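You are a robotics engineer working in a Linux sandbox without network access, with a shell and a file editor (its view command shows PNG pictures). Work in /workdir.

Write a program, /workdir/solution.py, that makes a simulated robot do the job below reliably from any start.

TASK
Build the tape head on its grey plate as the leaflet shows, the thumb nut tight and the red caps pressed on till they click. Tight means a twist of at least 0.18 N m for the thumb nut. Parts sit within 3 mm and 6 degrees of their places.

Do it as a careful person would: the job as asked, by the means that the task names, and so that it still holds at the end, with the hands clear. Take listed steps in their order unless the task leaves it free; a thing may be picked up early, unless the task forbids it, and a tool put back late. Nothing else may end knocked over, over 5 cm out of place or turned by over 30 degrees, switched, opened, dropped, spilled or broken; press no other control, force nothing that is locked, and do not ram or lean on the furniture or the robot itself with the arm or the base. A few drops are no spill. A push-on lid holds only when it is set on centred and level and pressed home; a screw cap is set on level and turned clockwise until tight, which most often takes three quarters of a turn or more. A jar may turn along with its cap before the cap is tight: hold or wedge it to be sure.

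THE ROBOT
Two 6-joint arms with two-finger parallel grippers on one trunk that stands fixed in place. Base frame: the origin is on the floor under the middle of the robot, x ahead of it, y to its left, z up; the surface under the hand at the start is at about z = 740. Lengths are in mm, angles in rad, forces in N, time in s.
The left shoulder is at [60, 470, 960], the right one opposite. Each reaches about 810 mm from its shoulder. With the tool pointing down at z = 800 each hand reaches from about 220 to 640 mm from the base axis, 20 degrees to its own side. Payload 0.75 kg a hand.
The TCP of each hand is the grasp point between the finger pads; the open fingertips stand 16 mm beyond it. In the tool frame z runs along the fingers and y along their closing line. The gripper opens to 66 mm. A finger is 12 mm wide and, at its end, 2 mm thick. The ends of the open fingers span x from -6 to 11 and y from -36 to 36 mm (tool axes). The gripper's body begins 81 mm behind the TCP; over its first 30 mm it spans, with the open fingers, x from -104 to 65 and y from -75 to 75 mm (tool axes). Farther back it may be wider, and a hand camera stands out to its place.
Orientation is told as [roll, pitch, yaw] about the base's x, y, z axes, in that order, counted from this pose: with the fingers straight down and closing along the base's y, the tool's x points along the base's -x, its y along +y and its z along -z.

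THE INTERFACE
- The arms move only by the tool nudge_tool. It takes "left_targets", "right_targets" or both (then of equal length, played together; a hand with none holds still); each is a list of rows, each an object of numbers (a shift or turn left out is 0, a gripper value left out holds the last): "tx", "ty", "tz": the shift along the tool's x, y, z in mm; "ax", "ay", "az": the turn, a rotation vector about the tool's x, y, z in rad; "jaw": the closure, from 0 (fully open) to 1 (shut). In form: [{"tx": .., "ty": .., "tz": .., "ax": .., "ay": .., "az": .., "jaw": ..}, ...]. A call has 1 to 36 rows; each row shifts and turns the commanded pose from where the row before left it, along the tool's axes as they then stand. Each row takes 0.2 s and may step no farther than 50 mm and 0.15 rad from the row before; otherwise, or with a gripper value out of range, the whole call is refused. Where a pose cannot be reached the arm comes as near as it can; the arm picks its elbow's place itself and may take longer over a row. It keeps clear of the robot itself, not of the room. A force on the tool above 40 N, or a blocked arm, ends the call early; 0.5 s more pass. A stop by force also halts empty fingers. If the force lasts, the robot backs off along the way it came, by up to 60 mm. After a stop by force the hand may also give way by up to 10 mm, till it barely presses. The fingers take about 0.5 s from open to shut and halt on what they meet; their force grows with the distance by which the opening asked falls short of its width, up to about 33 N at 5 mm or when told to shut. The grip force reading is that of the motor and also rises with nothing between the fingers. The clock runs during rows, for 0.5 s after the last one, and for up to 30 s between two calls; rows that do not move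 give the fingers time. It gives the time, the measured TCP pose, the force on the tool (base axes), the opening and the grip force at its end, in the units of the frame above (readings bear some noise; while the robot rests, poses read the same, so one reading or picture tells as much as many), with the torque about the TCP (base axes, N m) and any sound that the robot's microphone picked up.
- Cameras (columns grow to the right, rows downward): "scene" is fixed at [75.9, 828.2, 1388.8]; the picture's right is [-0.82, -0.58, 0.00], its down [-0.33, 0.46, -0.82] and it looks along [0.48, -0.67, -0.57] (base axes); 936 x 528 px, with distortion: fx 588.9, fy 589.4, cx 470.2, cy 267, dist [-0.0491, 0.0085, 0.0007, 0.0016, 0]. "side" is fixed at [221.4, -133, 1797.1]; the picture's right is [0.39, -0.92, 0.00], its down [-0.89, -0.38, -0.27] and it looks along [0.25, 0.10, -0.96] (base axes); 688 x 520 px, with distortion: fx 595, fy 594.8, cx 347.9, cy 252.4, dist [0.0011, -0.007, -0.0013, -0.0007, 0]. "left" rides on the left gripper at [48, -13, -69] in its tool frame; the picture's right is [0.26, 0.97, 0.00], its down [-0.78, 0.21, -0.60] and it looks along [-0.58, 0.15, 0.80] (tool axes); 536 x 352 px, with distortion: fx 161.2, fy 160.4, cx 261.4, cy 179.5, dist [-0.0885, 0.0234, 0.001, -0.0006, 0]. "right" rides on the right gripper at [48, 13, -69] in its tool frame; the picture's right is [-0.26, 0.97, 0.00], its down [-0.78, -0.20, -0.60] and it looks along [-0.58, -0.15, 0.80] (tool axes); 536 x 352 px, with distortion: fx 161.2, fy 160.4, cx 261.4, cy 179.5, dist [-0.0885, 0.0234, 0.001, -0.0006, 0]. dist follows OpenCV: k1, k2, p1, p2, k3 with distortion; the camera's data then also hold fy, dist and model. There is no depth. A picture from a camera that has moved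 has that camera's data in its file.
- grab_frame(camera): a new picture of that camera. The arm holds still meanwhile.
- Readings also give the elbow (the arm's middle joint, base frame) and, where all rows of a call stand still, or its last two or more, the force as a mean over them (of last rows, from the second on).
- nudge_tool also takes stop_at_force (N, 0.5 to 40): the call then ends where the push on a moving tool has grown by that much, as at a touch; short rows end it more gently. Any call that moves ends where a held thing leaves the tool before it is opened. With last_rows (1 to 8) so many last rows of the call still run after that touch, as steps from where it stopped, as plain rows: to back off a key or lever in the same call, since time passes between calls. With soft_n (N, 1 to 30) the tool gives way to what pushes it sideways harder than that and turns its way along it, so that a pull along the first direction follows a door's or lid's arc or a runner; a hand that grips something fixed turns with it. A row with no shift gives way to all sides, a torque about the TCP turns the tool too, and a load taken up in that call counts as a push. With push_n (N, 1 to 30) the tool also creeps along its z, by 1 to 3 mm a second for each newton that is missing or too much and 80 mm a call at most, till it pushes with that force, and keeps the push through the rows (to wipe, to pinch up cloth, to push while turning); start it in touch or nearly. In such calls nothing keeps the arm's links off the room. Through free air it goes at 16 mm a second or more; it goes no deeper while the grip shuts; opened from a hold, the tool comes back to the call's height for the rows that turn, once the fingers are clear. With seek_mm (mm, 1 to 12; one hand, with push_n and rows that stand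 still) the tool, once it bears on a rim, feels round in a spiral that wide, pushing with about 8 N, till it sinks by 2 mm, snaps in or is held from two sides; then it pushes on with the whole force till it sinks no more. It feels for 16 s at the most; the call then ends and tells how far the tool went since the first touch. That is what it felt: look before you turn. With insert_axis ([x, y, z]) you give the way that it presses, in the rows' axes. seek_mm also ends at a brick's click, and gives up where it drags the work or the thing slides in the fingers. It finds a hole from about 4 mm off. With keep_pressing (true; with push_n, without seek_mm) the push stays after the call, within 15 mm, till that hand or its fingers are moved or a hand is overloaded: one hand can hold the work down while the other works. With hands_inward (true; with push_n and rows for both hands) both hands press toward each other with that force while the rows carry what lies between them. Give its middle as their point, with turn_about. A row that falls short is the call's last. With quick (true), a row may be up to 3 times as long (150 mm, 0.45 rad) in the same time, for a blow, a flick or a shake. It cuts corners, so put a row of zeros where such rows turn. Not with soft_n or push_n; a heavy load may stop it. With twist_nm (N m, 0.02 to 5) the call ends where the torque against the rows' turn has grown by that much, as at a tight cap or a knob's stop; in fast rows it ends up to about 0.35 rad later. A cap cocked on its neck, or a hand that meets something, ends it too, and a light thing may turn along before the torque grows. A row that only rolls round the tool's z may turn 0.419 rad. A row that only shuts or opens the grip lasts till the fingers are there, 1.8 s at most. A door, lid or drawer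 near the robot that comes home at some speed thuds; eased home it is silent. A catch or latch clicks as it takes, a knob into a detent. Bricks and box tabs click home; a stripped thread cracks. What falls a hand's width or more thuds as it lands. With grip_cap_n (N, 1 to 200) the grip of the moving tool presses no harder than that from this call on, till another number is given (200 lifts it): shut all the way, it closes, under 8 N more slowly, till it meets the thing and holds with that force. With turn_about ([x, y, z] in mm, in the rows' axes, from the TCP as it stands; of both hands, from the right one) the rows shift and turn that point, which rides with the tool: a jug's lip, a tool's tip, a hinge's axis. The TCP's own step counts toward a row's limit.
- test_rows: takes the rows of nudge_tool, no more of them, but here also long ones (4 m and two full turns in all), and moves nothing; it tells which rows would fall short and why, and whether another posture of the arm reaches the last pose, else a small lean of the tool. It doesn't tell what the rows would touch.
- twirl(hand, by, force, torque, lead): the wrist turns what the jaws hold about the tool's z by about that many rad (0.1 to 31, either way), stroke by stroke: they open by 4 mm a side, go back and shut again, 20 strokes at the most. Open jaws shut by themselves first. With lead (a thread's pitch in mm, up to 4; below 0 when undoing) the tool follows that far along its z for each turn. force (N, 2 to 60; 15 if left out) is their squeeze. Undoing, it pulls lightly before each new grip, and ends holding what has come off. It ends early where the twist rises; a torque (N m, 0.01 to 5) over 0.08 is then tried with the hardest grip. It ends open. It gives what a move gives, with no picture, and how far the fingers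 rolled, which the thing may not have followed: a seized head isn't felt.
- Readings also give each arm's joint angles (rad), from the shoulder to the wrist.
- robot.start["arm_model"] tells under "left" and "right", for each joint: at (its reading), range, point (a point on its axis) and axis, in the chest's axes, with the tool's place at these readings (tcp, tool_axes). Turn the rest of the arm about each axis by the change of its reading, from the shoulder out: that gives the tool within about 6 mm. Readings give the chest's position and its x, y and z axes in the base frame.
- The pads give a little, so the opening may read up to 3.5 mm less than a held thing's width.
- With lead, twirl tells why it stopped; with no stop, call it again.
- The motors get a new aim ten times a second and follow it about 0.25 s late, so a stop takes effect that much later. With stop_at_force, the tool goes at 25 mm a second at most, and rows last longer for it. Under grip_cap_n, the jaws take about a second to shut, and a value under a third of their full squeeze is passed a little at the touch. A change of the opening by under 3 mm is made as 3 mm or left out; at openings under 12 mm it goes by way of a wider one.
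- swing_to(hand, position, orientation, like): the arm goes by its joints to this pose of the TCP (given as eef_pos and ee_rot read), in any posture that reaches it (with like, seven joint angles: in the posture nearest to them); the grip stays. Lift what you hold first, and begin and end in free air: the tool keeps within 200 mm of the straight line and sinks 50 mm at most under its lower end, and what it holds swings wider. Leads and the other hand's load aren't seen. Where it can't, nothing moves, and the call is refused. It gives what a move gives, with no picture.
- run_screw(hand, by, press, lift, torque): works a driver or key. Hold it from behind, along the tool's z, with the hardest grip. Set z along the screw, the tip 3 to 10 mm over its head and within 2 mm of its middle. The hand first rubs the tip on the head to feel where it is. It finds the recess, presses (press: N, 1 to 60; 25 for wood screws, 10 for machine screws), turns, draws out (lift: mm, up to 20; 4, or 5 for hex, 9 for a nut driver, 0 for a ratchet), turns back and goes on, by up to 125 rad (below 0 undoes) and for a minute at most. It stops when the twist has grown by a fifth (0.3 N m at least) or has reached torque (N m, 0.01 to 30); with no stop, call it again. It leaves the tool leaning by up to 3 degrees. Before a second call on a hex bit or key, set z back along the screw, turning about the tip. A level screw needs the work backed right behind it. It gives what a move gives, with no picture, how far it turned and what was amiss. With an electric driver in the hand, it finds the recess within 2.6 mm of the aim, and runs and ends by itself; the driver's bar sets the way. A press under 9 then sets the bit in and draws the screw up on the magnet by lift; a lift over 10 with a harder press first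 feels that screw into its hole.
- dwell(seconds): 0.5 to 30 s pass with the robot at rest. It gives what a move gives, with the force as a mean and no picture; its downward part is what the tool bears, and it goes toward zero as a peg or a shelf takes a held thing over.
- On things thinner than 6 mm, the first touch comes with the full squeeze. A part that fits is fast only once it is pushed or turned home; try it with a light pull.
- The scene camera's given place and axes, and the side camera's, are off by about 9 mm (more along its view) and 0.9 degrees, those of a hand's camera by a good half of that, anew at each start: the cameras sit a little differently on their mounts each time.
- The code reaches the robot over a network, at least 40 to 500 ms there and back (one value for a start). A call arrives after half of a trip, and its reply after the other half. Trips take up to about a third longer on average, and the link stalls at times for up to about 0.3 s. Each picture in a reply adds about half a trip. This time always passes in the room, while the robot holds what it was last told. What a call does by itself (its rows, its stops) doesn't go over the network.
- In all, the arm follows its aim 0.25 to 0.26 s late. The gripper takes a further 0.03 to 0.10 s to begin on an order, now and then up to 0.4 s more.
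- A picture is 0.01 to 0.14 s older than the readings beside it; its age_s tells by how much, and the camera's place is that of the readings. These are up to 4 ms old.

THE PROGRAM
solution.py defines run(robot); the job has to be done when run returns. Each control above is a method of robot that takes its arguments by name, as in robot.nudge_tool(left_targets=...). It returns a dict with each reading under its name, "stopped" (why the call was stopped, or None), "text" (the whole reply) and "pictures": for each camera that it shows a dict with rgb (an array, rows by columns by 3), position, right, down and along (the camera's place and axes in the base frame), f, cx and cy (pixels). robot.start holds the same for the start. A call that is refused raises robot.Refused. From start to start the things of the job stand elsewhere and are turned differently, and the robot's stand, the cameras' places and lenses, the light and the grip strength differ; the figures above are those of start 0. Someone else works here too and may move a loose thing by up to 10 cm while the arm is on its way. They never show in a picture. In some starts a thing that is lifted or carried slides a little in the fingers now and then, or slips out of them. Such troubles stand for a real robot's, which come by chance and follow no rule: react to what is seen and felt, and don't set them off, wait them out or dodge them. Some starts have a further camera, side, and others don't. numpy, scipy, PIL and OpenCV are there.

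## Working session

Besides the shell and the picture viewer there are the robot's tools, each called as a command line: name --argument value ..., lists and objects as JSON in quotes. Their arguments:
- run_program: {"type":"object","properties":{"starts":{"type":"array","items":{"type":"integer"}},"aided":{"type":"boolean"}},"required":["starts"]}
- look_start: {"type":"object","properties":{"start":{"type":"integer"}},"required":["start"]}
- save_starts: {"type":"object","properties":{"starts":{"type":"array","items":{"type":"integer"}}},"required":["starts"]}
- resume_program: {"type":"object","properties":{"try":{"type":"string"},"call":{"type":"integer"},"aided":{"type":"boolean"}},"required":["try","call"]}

Start 0 reads:
time_s: 0.0
left_eef_pos: [280.4, 69.1, 1059.0]
left_ee_rot: [0.014, 0.007, -0.004]
left_force: [-0.5, -0.1, -0.8]
left_moment: [-0.03, 0.04, 0.01]
left_gripper_width: 66.1
left_gripper_force: 0.0
left_joint angles: [1.068, 0.367, 0.0, 1.07, 0.0, 1.721, 1.065]
left_elbow: [138.9, 327.1, 1219.0]
right_eef_pos: [368.8, -254.7, 976.8]
right_ee_rot: [-0.009, 0.011, 0.003]
right_force: [-0.3, -0.2, 0.2]
right_moment: [-0.02, 0.01, 0.02]
right_gripper_width: 66.1
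right_gripper_force: 0.1
right_joint angles: [0.609, 0.099, 0.0, 1.726, 0.0, 1.33, 0.604]
right_elbow: [133.1, -419.0, 1253.1]
chest position: [0.1, 0.1, 959.9]
chest axes: [[1.0, 0.0, 0.0], [0.0, 1.0, 0.0], [0.0, 0.0, 1.0]]
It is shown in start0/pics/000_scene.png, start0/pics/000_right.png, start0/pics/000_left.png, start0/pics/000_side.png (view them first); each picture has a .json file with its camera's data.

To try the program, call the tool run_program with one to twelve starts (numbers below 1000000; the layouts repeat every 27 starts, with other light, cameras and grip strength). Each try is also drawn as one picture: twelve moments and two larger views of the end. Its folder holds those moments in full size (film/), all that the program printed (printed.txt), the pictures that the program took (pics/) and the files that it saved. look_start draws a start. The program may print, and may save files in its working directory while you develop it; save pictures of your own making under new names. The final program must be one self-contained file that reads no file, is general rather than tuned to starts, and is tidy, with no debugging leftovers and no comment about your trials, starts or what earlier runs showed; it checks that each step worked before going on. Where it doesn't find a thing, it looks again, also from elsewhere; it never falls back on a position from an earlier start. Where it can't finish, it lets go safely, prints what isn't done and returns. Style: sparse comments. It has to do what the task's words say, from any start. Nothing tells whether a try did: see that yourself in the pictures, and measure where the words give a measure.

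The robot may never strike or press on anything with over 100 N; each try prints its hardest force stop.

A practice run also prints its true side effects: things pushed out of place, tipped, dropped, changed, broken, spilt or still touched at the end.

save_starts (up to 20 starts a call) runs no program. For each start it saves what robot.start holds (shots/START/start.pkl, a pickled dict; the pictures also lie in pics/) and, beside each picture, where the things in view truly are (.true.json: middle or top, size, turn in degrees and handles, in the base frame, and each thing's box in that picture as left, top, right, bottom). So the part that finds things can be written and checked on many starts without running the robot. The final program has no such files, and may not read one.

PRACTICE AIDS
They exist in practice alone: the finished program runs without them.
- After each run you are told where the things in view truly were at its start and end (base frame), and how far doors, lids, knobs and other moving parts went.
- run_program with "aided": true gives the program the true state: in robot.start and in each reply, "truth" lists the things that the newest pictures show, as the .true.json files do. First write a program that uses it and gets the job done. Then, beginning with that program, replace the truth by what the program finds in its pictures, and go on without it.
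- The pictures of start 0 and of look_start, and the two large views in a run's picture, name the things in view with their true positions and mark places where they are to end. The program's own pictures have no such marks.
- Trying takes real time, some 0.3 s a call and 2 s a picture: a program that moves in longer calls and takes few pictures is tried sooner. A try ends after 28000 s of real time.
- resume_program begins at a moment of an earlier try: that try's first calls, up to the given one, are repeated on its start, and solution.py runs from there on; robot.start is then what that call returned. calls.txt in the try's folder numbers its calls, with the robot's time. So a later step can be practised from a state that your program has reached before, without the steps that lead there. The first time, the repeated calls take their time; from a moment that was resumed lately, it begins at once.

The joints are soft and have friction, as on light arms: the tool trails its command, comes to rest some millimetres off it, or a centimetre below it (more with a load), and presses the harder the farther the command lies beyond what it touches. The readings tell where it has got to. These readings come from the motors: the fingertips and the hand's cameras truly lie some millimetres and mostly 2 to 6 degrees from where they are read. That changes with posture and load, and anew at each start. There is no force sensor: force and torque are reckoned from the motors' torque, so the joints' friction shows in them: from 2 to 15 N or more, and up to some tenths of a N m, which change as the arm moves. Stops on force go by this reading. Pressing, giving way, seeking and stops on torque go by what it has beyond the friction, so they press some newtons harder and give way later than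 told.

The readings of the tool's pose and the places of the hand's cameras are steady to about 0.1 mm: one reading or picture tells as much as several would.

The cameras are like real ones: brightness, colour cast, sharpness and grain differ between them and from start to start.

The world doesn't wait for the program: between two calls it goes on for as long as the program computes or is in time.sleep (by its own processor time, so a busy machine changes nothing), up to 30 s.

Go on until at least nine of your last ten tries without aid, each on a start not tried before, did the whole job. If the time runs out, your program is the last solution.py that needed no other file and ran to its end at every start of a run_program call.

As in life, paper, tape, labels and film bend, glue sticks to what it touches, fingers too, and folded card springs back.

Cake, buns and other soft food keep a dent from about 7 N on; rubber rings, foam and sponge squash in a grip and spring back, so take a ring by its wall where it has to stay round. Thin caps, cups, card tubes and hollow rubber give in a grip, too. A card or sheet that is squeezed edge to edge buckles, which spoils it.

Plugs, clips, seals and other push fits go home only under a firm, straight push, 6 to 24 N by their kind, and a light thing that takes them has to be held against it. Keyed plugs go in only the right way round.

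```bash
cd /workdir; ls -laR . | head -60; cat start0/pics/*.json; nproc; free -g; python3 -c "import cv2, scipy, numpy, sys; print(cv2.__version__, scipy.__version__, numpy.__version__, sys.version)"
```

```text
.:
total 16
drwxr-xr-x  4 agent agent 4096 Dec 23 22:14 .
drwxr-xr-x 22 root  root  4096 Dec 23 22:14 ..
drwxr-xr-x  2 agent agent 4096 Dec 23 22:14 pics
drwxr-xr-x  3 agent agent 4096 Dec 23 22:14 start0

./pics:
total 8
drwxr-xr-x 2 agent agent 4096 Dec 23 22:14 .
drwxr-xr-x 4 agent agent 4096 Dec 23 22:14 ..

./start0:
total 12
drwxr-xr-x 3 agent agent 4096 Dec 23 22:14 .
drwxr-xr-x 4 agent agent 4096 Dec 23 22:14 ..
drwxr-xr-x 2 agent agent 4096 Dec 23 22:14 pics

./start0/pics:
total 1736
drwxr-xr-x 2 agent agent   4096 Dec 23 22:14 .
drwxr-xr-x 3 agent agent   4096 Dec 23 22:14 ..
-rw-r--r-- 1 agent agent    273 Jan  1  1970 000_left.json
-rw-r--r-- 1 agent agent 276542 Jan  1  1970 000_left.png
-rw-r--r-- 1 agent agent    277 Jan  1  1970 000_right.json
-rw-r--r-- 1 agent agent 268419 Jan  1  1970 000_right.png
-rw-r--r-- 1 agent agent    273 Jan  1  1970 000_scene.json
-rw-r--r-- 1 agent agent 722847 Jan  1  1970 000_scene.png
-rw-r--r-- 1 agent agent    276 Jan  1  1970 000_side.json
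-rw-r--r-- 1 agent agent 477782 Jan  1  1970 000_side.png
{"position": [232.6, 56.0, 1127.9], "right": [-0.2531, 0.9673, 0.0153], "down": [0.7809, 0.1949, 0.5935], "along": [0.5711, 0.1622, -0.8047], "f": 161.2, "cx": 261.4, "cy": 179.5, "fy": 160.4, "dist": [-0.0885, 0.0234, 0.001, -0.0006, 0], "model": "radial", "age_s": 0.049}{"position": [321.5, -242.4, 1046.3], "right": [0.2511, 0.9679, -0.0127], "down": [0.7838, -0.1957, 0.5893], "along": [0.5679, -0.1579, -0.8078], "f": 161.2, "cx": 261.4, "cy": 179.5, "fy": 160.4, "dist": [-0.0885, 0.0234, 0.001, -0.0006, 0], "model": "radial", "age_s": 0.048}{"position": [75.9, 828.2, 1388.8], "right": [-0.8169, -0.5768, 0.0], "down": [-0.3268, 0.4628, -0.824], "along": [0.4753, -0.6732, -0.5666], "f": 588.9, "cx": 470.2, "cy": 267.0, "fy": 589.4, "dist": [-0.0491, 0.0085, 0.0007, 0.0016, 0], "model": "radial", "age_s": 0.026}{"position": [221.4, -133.0, 1797.1], "right": [0.3912, -0.9203, 0.0], "down": [-0.8869, -0.3771, -0.2668], "along": [0.2456, 0.1044, -0.9637], "f": 595.0, "cx": 347.9, "cy": 252.4, "fy": 594.8, "dist": [0.0011, -0.007, -0.0013, -0.0007, 0], "model": "radial", "age_s": 0.025}2
               total        used        free      shared  buff/cache   available
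Mem:               3           0           3           0           0           3
Swap:              0           0           0
4.12.0 1.16.1 2.3.5 3.13.15 (main, Aug  5 2026, 12:25:43) [GCC 15.3.0]
```

View /workdir/start0/pics/000_scene.png

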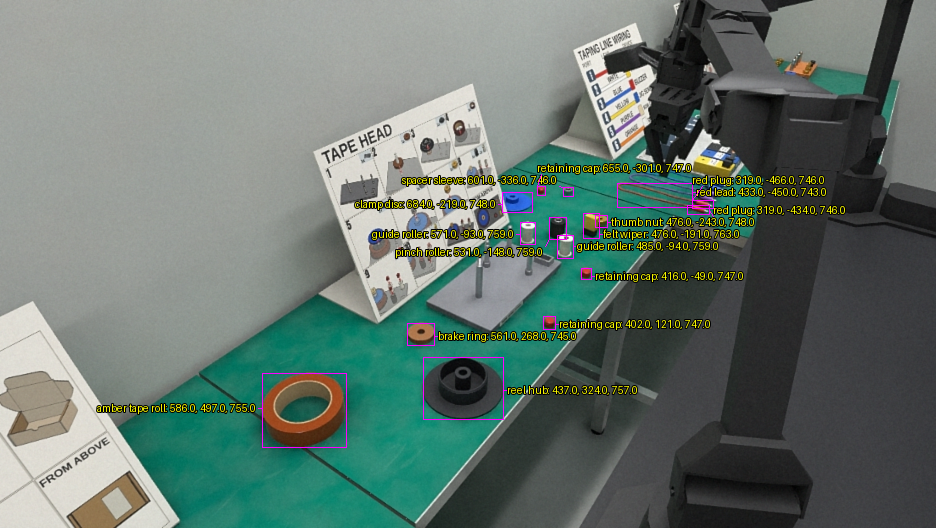

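View /workdir/start0/pics/000_right.png

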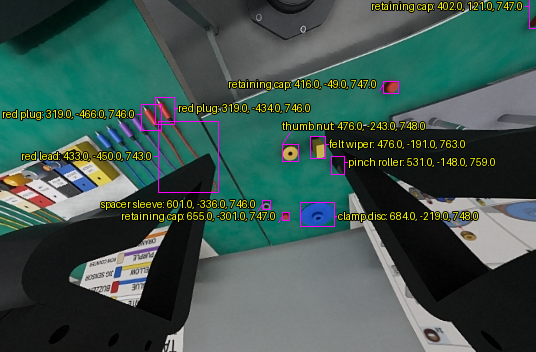

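View /workdir/start0/pics/000_left.png

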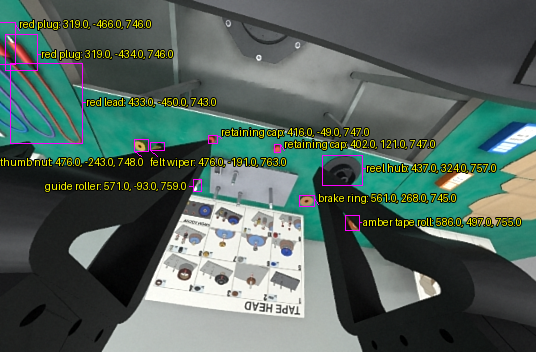

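View /workdir/start0/pics/000_side.png

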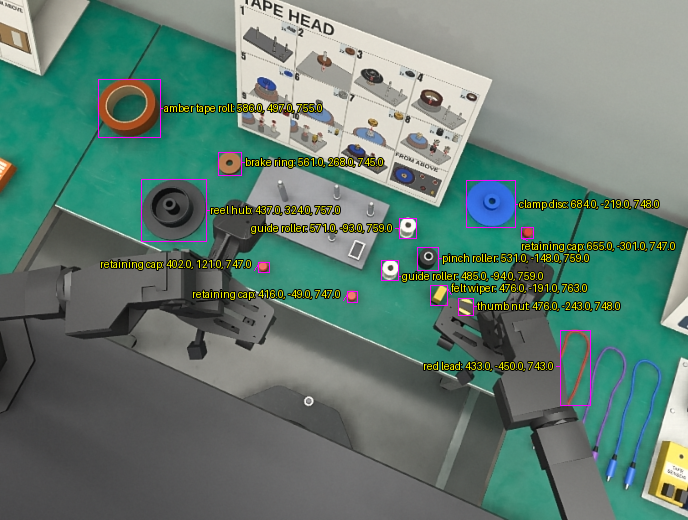

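save_starts --starts '[0,1,2,3,4,5,6,7,8,9,10,11,12,13,14,15,16,17,18,19]'

```text
shots/0: start.pkl, pics/000_scene.true.json, pics/000_right.true.json, pics/000_left.true.json, pics/000_side.true.json
shots/1: start.pkl, pics/000_scene.true.json, pics/000_right.true.json, pics/000_left.true.json, pics/000_side.true.json
shots/2: start.pkl, pics/000_scene.true.json, pics/000_right.true.json, pics/000_left.true.json, pics/000_side.true.json
shots/3: start.pkl, pics/000_scene.true.json, pics/000_right.true.json, pics/000_left.true.json, pics/000_side.true.json
shots/4: start.pkl, pics/000_scene.true.json, pics/000_right.true.json, pics/000_left.true.json, pics/000_side.true.json
shots/5: start.pkl, pics/000_scene.true.json, pics/000_right.true.json, pics/000_left.true.json, pics/000_side.true.json
shots/6: start.pkl, pics/000_scene.true.json, pics/000_right.true.json, pics/000_left.true.json, pics/000_side.true.json
shots/7: start.pkl, pics/000_scene.true.json, pics/000_right.true.json, pics/000_left.true.json, pics/000_side.true.json
shots/8: start.pkl, pics/000_scene.true.json, pics/000_right.true.json, pics/000_left.true.json, pics/000_side.true.json
shots/9: start.pkl, pics/000_scene.true.json, pics/000_right.true.json, pics/000_left.true.json, pics/000_side.true.json
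shots/10: start.pkl, pics/000_scene.true.json, pics/000_right.true.json, pics/000_left.true.json, pics/000_side.true.json
shots/11: start.pkl, pics/000_scene.true.json, pics/000_right.true.json, pics/000_left.true.json, pics/000_side.true.json
shots/12: start.pkl, pics/000_scene.true.json, pics/000_right.true.json, pics/000_left.true.json, pics/000_side.true.json
shots/13: start.pkl, pics/000_scene.true.json, pics/000_right.true.json, pics/000_left.true.json, pics/000_side.true.json
shots/14: start.pkl, pics/000_scene.true.json, pics/000_right.true.json, pics/000_left.true.json, pics/000_side.true.json
shots/15: start.pkl, pics/000_scene.true.json, pics/000_right.true.json, pics/000_left.true.json, pics/000_side.true.json
shots/16: start.pkl, pics/000_scene.true.json, pics/000_right.true.json, pics/000_left.true.json, pics/000_side.true.json
shots/17: start.pkl, pics/000_scene.true.json, pics/000_right.true.json, pics/000_left.true.json, pics/000_side.true.json
shots/18: start.pkl, pics/000_scene.true.json, pics/000_right.true.json, pics/000_left.true.json, pics/000_side.true.json
shots/19: start.pkl, pics/000_scene.true.json, pics/000_right.true.json, pics/000_left.true.json, pics/000_side.true.json
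```

look_start --start 1

```text
time_s: 0.0
left_eef_pos: [281.2, 65.2, 1079.1]
left_ee_rot: [0.016, 0.007, -0.005]
left_force: [0.4, -0.9, -0.2]
left_moment: [-0.02, 0.01, 0.0]
left_gripper_width: 66.1
left_gripper_force: 0.1
left_joint angles: [1.072, 0.401, 0.0, 0.948, 0.0, 1.81, 1.065]
left_elbow: [142.9, 318.9, 1213.0]
right_eef_pos: [313.1, -163.3, 1056.7]
right_ee_rot: [-0.012, 0.01, 0.003]
right_force: [0.3, 0.5, -0.7]
right_moment: [-0.01, 0.0, -0.01]
right_gripper_width: 66.1
right_gripper_force: 0.0
right_joint angles: [0.881, 0.14, 0.0, 1.405, 0.0, 1.611, 0.878]
right_elbow: [124.1, -392.0, 1249.1]
chest position: [0.1, -0.0, 959.9]
chest axes: [[1.0, 0.0, 0.0], [0.0, 1.0, 0.0], [0.0, 0.0, 1.0]]
pictures: runs/002_start1/pics/000_scene.png, runs/002_start1/pics/000_right.png, runs/002_start1/pics/000_left.png, runs/002_start1/pics/000_side.png
```

```bash
cd /workdir; ls -R shots/0 runs; python3 -c "
import pickle,json
s=pickle.load(open('shots/0/start.pkl','rb'))
for k,v in s.items():
    if k=='pictures':
        for c,p in v.items(): print(c,{a:(b if a!='rgb' else b.shape) for a,b in p.items()})
    else: print(k,v)
for c in ['scene','side']:
  for t in json.load(open(f'shots/0/pics/000_{c}.true.json')): print(t)
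"
```

```text
runs:
002_start1

runs/002_start1:
pics

runs/002_start1/pics:
000_left.json
000_left.png
000_right.json
000_right.png
000_scene.json
000_scene.png
000_side.json
000_side.png

shots/0:
pics
start.pkl

shots/0/pics:
000_left.json
000_left.png
000_left.true.json
000_right.json
000_right.png
000_right.true.json
000_scene.json
000_scene.png
000_scene.true.json
000_side.json
000_side.png
000_side.true.json
stopped None
text time_s: 0.0
left_eef_pos: [280.4, 69.1, 1059.0]
left_ee_rot: [0.014, 0.007, -0.004]
left_force: [-0.5, -0.1, -0.8]
left_moment: [-0.03, 0.04, 0.01]
left_gripper_width: 66.1
left_gripper_force: 0.0
left_joint angles: [1.068, 0.367, 0.0, 1.07, 0.0, 1.721, 1.065]
left_elbow: [138.9, 327.1, 1219.0]
right_eef_pos: [368.8, -254.7, 976.8]
right_ee_rot: [-0.009, 0.011, 0.003]
right_force: [-0.3, -0.2, 0.2]
right_moment: [-0.02, 0.01, 0.02]
right_gripper_width: 66.1
right_gripper_force: 0.1
right_joint angles: [0.609, 0.099, 0.0, 1.726, 0.0, 1.33, 0.604]
right_elbow: [133.1, -419.0, 1253.1]
chest position: [0.1, 0.1, 959.9]
chest axes: [[1.0, 0.0, 0.0], [0.0, 1.0, 0.0], [0.0, 0.0, 1.0]]
time_s 0.0
left_eef_pos [280.4, 69.1, 1059.0]
left_ee_rot [0.014, 0.007, -0.004]
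left_force [-0.5, -0.1, -0.8]
left_moment [-0.03, 0.04, 0.01]
left_gripper_width 66.1
left_gripper_force 0.0
left_joint angles [1.068, 0.367, 0.0, 1.07, 0.0, 1.721, 1.065]
left_elbow [138.9, 327.1, 1219.0]
right_eef_pos [368.8, -254.7, 976.8]
right_ee_rot [-0.009, 0.011, 0.003]
right_force [-0.3, -0.2, 0.2]
right_moment [-0.02, 0.01, 0.02]
right_gripper_width 66.1
right_gripper_force 0.1
right_joint angles [0.609, 0.099, 0.0, 1.726, 0.0, 1.33, 0.604]
right_elbow [133.1, -419.0, 1253.1]
chest position [0.1, 0.1, 959.9]
chest axes [[1.0, 0.0, 0.0], [0.0, 1.0, 0.0], [0.0, 0.0, 1.0]]
scene {'position': array([  75.9,  828.2, 1388.8]), 'right': array([-0.8169, -0.5768,  0.    ]), 'down': array([-0.3268,  0.4628, -0.824 ]), 'along': array([ 0.4753, -0.6732, -0.5666]), 'f': 588.9, 'cx': 470.2, 'cy': 267.0, 'fy': 589.4, 'dist': array([-0.0491,  0.0085,  0.0007,  0.0016,  0.    ]), 'model': 'radial', 'age_s': 0.026, 'rgb': (528, 936, 3)}
right {'position': array([ 321.5, -242.4, 1046.3]), 'right': array([ 0.2511,  0.9679, -0.0127]), 'down': array([ 0.7838, -0.1957,  0.5893]), 'along': array([ 0.5679, -0.1579, -0.8078]), 'f': 161.2, 'cx': 261.4, 'cy': 179.5, 'fy': 160.4, 'dist': array([-0.0885,  0.0234,  0.001 , -0.0006,  0.    ]), 'model': 'radial', 'age_s': 0.048, 'rgb': (352, 536, 3)}
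left {'position': array([ 232.6,   56. , 1127.9]), 'right': array([-0.2531,  0.9673,  0.0153]), 'down': array([0.7809, 0.1949, 0.5935]), 'along': array([ 0.5711,  0.1622, -0.8047]), 'f': 161.2, 'cx': 261.4, 'cy': 179.5, 'fy': 160.4, 'dist': array([-0.0885,  0.0234,  0.001 , -0.0006,  0.    ]), 'model': 'radial', 'age_s': 0.049, 'rgb': (352, 536, 3)}
side {'position': array([ 221.4, -133. , 1797.1]), 'right': array([ 0.3912, -0.9203,  0.    ]), 'down': array([-0.8869, -0.3771, -0.2668]), 'along': array([ 0.2456,  0.1044, -0.9637]), 'f': 595.0, 'cx': 347.9, 'cy': 252.4, 'fy': 594.8, 'dist': array([ 0.0011, -0.007 , -0.0013, -0.0007,  0.    ]), 'model': 'radial', 'age_s': 0.025, 'rgb': (520, 688, 3)}
arm_model {'left': {'at': [1.06849, 0.36704, 0.0, 1.06989, -0.00052, 1.72072, 1.06413], 'range': [[-3.05433, 3.05433], [-1.81514, 1.22173], [0.0, 0.0], [0.03491, 3.10669], [-3.05433, 3.05433], [-1.8326, 2.19911], [-3.05433, 3.05433]], 'point': [[60.0, 470.0, -48.1], [60.0, 470.0, 0.0], [60.0, 470.0, 0.0], [138.6, 326.9, 258.6], [234.0, 153.2, 285.3], [281.8, 66.3, 298.7], [281.0, 67.9, 193.9]], 'axis': [[0.0, 0.0, -1.0], [0.8765, 0.4815, 0.0], [0.0, 0.0, 0.0], [0.8765, 0.4815, 0.0], [-0.4772, 0.8686, -0.1334], [0.8764, 0.4816, 0.0006], [0.0073, -0.0145, 0.9999]], 'slides': [False, False, False, False, False, False, False], 'tcp': [280.4, 69.2, 98.9], 'tool_axes': [[-1.0, 0.0034, 0.0065], [0.0035, 0.9999, 0.0144], [-0.0065, 0.0145, -0.9999]]}, 'right': {'at': [0.60912, 0.09983, 0.0, 1.72683, -0.00087, 1.32994, 0.60441], 'range': [[-3.05433, 3.05433], [-1.81514, 1.22173], [0.0, 0.0], [0.03491, 3.10669], [-3.05433, 3.05433], [-1.8326, 2.19911], [-3.05433, 3.05433]], 'point': [[60.0, -470.0, -48.0], [60.0, -470.0, 0.0], [60.0, -470.0, 0.0], [133.1, -419.0, 292.6], [291.8, -308.3, 242.0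], [371.1, -252.9, 216.6], [369.9, -253.9, 111.9]], 'axis': [[0.0, 0.0, 1.0], [-0.5722, 0.8201, 0.0], [0.0, 0.0, 0.0], [-0.5722, 0.8201, 0.0], [0.7934, 0.5536, -0.2531], [-0.5724, 0.82, -0.0008], [-0.0119, -0.0093, -0.9999]], 'slides': [False, False, False, False, False, False, False], 'tcp': [368.8, -254.8, 16.9], 'tool_axes': [[-0.9999, -0.0041, 0.0111], [-0.0042, 0.9999, -0.0092], [-0.0111, -0.0093, -0.9999]]}}
time_s
things
time_s
things
```

View /workdir/runs/002_start1/pics/000_scene.png

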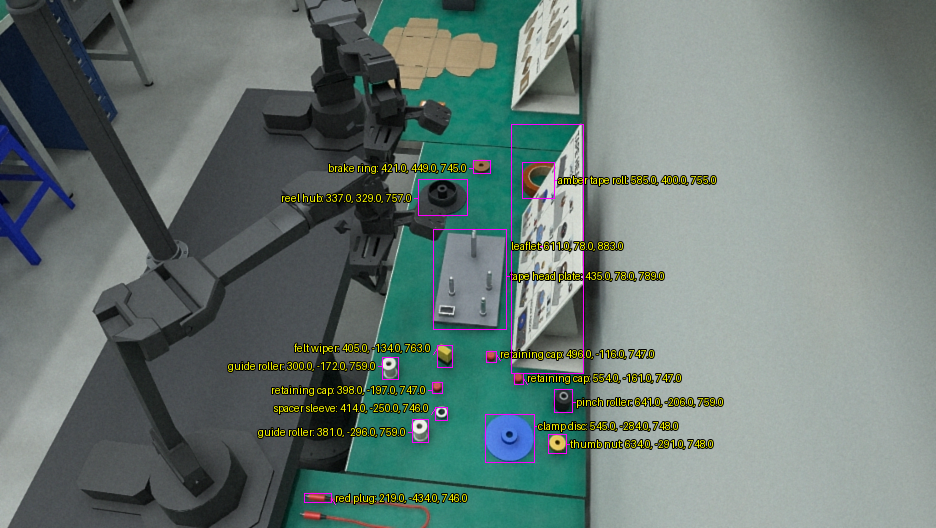

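View /workdir/runs/002_start1/pics/000_side.png

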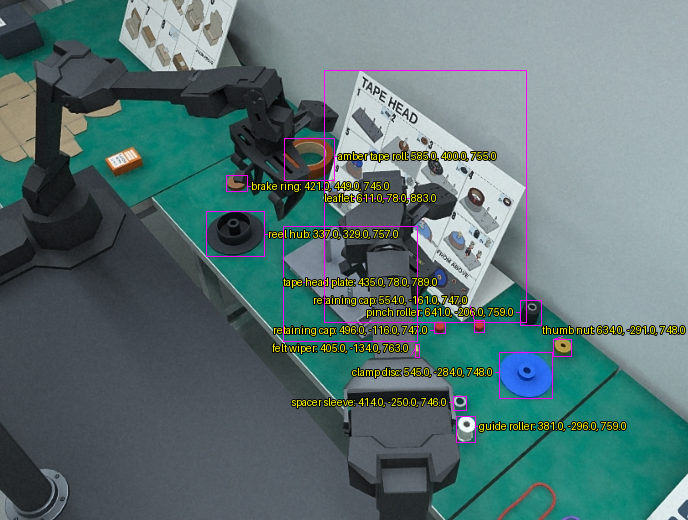

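```bash
cd /workdir; python3 -c "
import json
for s in [0,1]:
  seen=set()
  for c in ['scene','side','left','right']:
    for t in json.load(open(f'shots/{s}/pics/000_{c}.true.json'))['things']:
        k=json.dumps({a:b for a,b in t.items() if 'box' not in a})
        if k not in seen: seen.add(k); print(s,c,t)
"
```

```text
0 scene {'name': 'brake ring', 'centre': [561.0, 268.0, 745.0], 'size': [44.0, 44.0, 10.0], 'yaw': -90.0, 'tilt': 0, 'foot_top_z': [740.0, 750.0], 'box': [407, 323, 434, 345]}
0 scene {'name': 'reel hub', 'centre': [437.0, 324.0, 757.0], 'size': [120.0, 120.0, 34.0], 'yaw': -109.0, 'tilt': 0, 'foot_top_z': [740.0, 773.0], 'box': [423, 357, 503, 419]}
0 scene {'name': 'amber tape roll', 'centre': [586.0, 497.0, 755.0], 'size': [110.0, 110.0, 30.0], 'yaw': -124.0, 'tilt': 0, 'foot_top_z': [740.0, 770.0], 'box': [262, 373, 346, 447]}
0 scene {'name': 'clamp disc', 'centre': [684.0, -219.0, 748.0], 'size': [92.0, 92.0, 16.0], 'yaw': 98.0, 'tilt': 0, 'foot_top_z': [740.0, 756.0], 'box': [502, 192, 532, 212]}
0 scene {'name': 'spacer sleeve', 'centre': [601.0, -336.0, 746.0], 'size': [22.0, 22.0, 12.0], 'yaw': -180.0, 'tilt': 0, 'foot_top_z': [740.0, 752.0], 'box': [563, 187, 573, 196]}
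0 scene {'name': 'guide roller', 'centre': [571.0, -93.0, 759.0], 'size': [28.0, 28.0, 38.0], 'yaw': 84.0, 'tilt': 0, 'foot_top_z': [740.0, 778.0], 'box': [520, 222, 535, 244]}
0 scene {'name': 'pinch roller', 'centre': [531.0, -148.0, 759.0], 'size': [32.0, 32.0, 38.0], 'yaw': 178.0, 'tilt': 0, 'foot_top_z': [740.0, 778.0], 'box': [549, 217, 566, 239]}
0 scene {'name': 'guide roller', 'centre': [485.0, -94.0, 759.0], 'size': [28.0, 28.0, 38.0], 'yaw': -107.0, 'tilt': 0, 'foot_top_z': [740.0, 778.0], 'box': [557, 235, 573, 258]}
0 scene {'name': 'felt wiper', 'centre': [476.0, -191.0, 763.0], 'size': [14.0, 26.0, 46.0], 'yaw': -97.0, 'tilt': 0, 'foot_top_z': [740.0, 786.0], 'box': [583, 213, 599, 238]}
0 scene {'name': 'thumb nut', 'centre': [476.0, -243.0, 748.0], 'size': [30.0, 30.0, 17.0], 'yaw': -36.0, 'tilt': 0, 'foot_top_z': [740.0, 757.0], 'box': [595, 215, 607, 227]}
0 scene {'name': 'retaining cap', 'centre': [402.0, 121.0, 747.0], 'size': [18.0, 18.0, 14.0], 'yaw': -125.0, 'tilt': 0, 'foot_top_z': [740.0, 754.0], 'box': [543, 316, 555, 329]}
0 scene {'name': 'retaining cap', 'centre': [416.0, -49.0, 747.0], 'size': [18.0, 18.0, 14.0], 'yaw': -33.0, 'tilt': 0, 'foot_top_z': [740.0, 754.0], 'box': [581, 268, 591, 279]}
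0 scene {'name': 'retaining cap', 'centre': [655.0, -301.0, 747.0], 'size': [18.0, 18.0, 14.0], 'yaw': -97.0, 'tilt': 0, 'foot_top_z': [740.0, 754.0], 'box': [537, 186, 545, 195]}
0 scene {'name': 'red plug', 'centre': [319.0, -434.0, 746.0], 'size': [12.0, 12.0, 48.0], 'yaw': -90.0, 'tilt': 90, 'foot_top_z': [740.0, 752.0], 'box': [687, 205, 709, 214]}
0 scene {'name': 'red lead', 'centre': [433.0, -450.0, 743.0], 'corners': [[341.0, -434.0, 746.0], [341.0, -466.0, 746.0], [511.0, -463.0, 742.0], [514.0, -435.0, 742.0]], 'top_z': 746.0, 'box': [617, 183, 692, 207]}
0 scene {'name': 'red plug', 'centre': [319.0, -466.0, 746.0], 'size': [12.0, 12.0, 48.0], 'yaw': -90.0, 'tilt': 90, 'foot_top_z': [740.0, 752.0], 'box': [692, 200, 713, 208]}
1 scene {'name': 'brake ring', 'centre': [421.0, 449.0, 745.0], 'size': [44.0, 44.0, 10.0], 'yaw': -81.0, 'tilt': 0, 'foot_top_z': [740.0, 750.0], 'box': [473, 160, 490, 173]}
1 scene {'name': 'reel hub', 'centre': [337.0, 329.0, 757.0], 'size': [120.0, 120.0, 34.0], 'yaw': 18.0, 'tilt': 0, 'foot_top_z': [740.0, 773.0], 'box': [418, 179, 467, 215]}
1 scene {'name': 'amber tape roll', 'centre': [585.0, 400.0, 755.0], 'size': [110.0, 110.0, 30.0], 'yaw': 135.0, 'tilt': 0, 'foot_top_z': [740.0, 770.0], 'box': [522, 162, 554, 198]}
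1 scene {'name': 'clamp disc', 'centre': [545.0, -284.0, 748.0], 'size': [92.0, 92.0, 16.0], 'yaw': -162.0, 'tilt': 0, 'foot_top_z': [740.0, 756.0], 'box': [485, 414, 534, 462]}
1 scene {'name': 'spacer sleeve', 'centre': [414.0, -250.0, 746.0], 'size': [22.0, 22.0, 12.0], 'yaw': -86.0, 'tilt': 0, 'foot_top_z': [740.0, 752.0], 'box': [435, 407, 447, 420]}
1 scene {'name': 'guide roller', 'centre': [300.0, -172.0, 759.0], 'size': [28.0, 28.0, 38.0], 'yaw': 141.0, 'tilt': 0, 'foot_top_z': [740.0, 778.0], 'box': [382, 357, 398, 379]}
1 scene {'name': 'pinch roller', 'centre': [641.0, -206.0, 759.0], 'size': [32.0, 32.0, 38.0], 'yaw': -102.0, 'tilt': 0, 'foot_top_z': [740.0, 778.0], 'box': [554, 389, 572, 412]}
1 scene {'name': 'guide roller', 'centre': [381.0, -296.0, 759.0], 'size': [28.0, 28.0, 38.0], 'yaw': 91.0, 'tilt': 0, 'foot_top_z': [740.0, 778.0], 'box': [412, 419, 428, 442]}
1 scene {'name': 'felt wiper', 'centre': [405.0, -134.0, 763.0], 'size': [14.0, 26.0, 46.0], 'yaw': 61.0, 'tilt': 0, 'foot_top_z': [740.0, 786.0], 'box': [437, 345, 452, 367]}
1 scene {'name': 'thumb nut', 'centre': [634.0, -291.0, 748.0], 'size': [30.0, 30.0, 17.0], 'yaw': 90.0, 'tilt': 0, 'foot_top_z': [740.0, 757.0], 'box': [548, 434, 566, 453]}
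1 scene {'name': 'retaining cap', 'centre': [398.0, -197.0, 747.0], 'size': [18.0, 18.0, 14.0], 'yaw': -82.0, 'tilt': 0, 'foot_top_z': [740.0, 754.0], 'box': [432, 382, 442, 393]}
1 scene {'name': 'retaining cap', 'centre': [496.0, -116.0, 747.0], 'size': [18.0, 18.0, 14.0], 'yaw': -145.0, 'tilt': 0, 'foot_top_z': [740.0, 754.0], 'box': [486, 351, 496, 362]}
1 scene {'name': 'retaining cap', 'centre': [554.0, -161.0, 747.0], 'size': [18.0, 18.0, 14.0], 'yaw': -21.0, 'tilt': 0, 'foot_top_z': [740.0, 754.0], 'box': [514, 373, 523, 384]}
1 scene {'name': 'tape head plate', 'centre': [435.0, 78.0, 789.0], 'size': [250.0, 136.0, 99.0], 'yaw': -90.0, 'tilt': 0, 'foot_top_z': [740.0, 839.0], 'box': [433, 229, 506, 329]}
1 scene {'name': 'leaflet', 'centre': [611.0, 78.0, 883.0], 'size': [420.0, 145.0, 287.0], 'yaw': -90.0, 'tilt': 0, 'foot_top_z': [740.0, 1027.0], 'box': [511, 124, 583, 373]}
1 scene {'name': 'red plug', 'centre': [219.0, -434.0, 746.0], 'size': [12.0, 12.0, 48.0], 'yaw': -90.0, 'tilt': 90, 'foot_top_z': [740.0, 752.0], 'box': [304, 493, 331, 502]}
```

save_starts --starts '[20,21,22,23,24,25,26,27,28,29,30,31,32,33,34,35,36,37,38,39]'

```text
shots/20: start.pkl, pics/000_scene.true.json, pics/000_right.true.json, pics/000_left.true.json, pics/000_side.true.json
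shots/21: start.pkl, pics/000_scene.true.json, pics/000_right.true.json, pics/000_left.true.json, pics/000_side.true.json
shots/22: start.pkl, pics/000_scene.true.json, pics/000_right.true.json, pics/000_left.true.json, pics/000_side.true.json
shots/23: start.pkl, pics/000_scene.true.json, pics/000_right.true.json, pics/000_left.true.json, pics/000_side.true.json
shots/24: start.pkl, pics/000_scene.true.json, pics/000_right.true.json, pics/000_left.true.json, pics/000_side.true.json
shots/25: start.pkl, pics/000_scene.true.json, pics/000_right.true.json, pics/000_left.true.json, pics/000_side.true.json
shots/26: start.pkl, pics/000_scene.true.json, pics/000_right.true.json, pics/000_left.true.json, pics/000_side.true.json
shots/27: start.pkl, pics/000_scene.true.json, pics/000_right.true.json, pics/000_left.true.json, pics/000_side.true.json
shots/28: start.pkl, pics/000_scene.true.json, pics/000_right.true.json, pics/000_left.true.json, pics/000_side.true.json
shots/29: start.pkl, pics/000_scene.true.json, pics/000_right.true.json, pics/000_left.true.json, pics/000_side.true.json
shots/30: start.pkl, pics/000_scene.true.json, pics/000_right.true.json, pics/000_left.true.json, pics/000_side.true.json
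shots/31: start.pkl, pics/000_scene.true.json, pics/000_right.true.json, pics/000_left.true.json, pics/000_side.true.json
shots/32: start.pkl, pics/000_scene.true.json, pics/000_right.true.json, pics/000_left.true.json, pics/000_side.true.json
shots/33: start.pkl, pics/000_scene.true.json, pics/000_right.true.json, pics/000_left.true.json, pics/000_side.true.json
shots/34: start.pkl, pics/000_scene.true.json, pics/000_right.true.json, pics/000_left.true.json, pics/000_side.true.json
shots/35: start.pkl, pics/000_scene.true.json, pics/000_right.true.json, pics/000_left.true.json, pics/000_side.true.json
shots/36: start.pkl, pics/000_scene.true.json, pics/000_right.true.json, pics/000_left.true.json, pics/000_side.true.json
shots/37: start.pkl, pics/000_scene.true.json, pics/000_right.true.json, pics/000_left.true.json, pics/000_side.true.json
shots/38: start.pkl, pics/000_scene.true.json, pics/000_right.true.json, pics/000_left.true.json, pics/000_side.true.json
shots/39: start.pkl, pics/000_scene.true.json, pics/000_right.true.json, pics/000_left.true.json, pics/000_side.true.json
```

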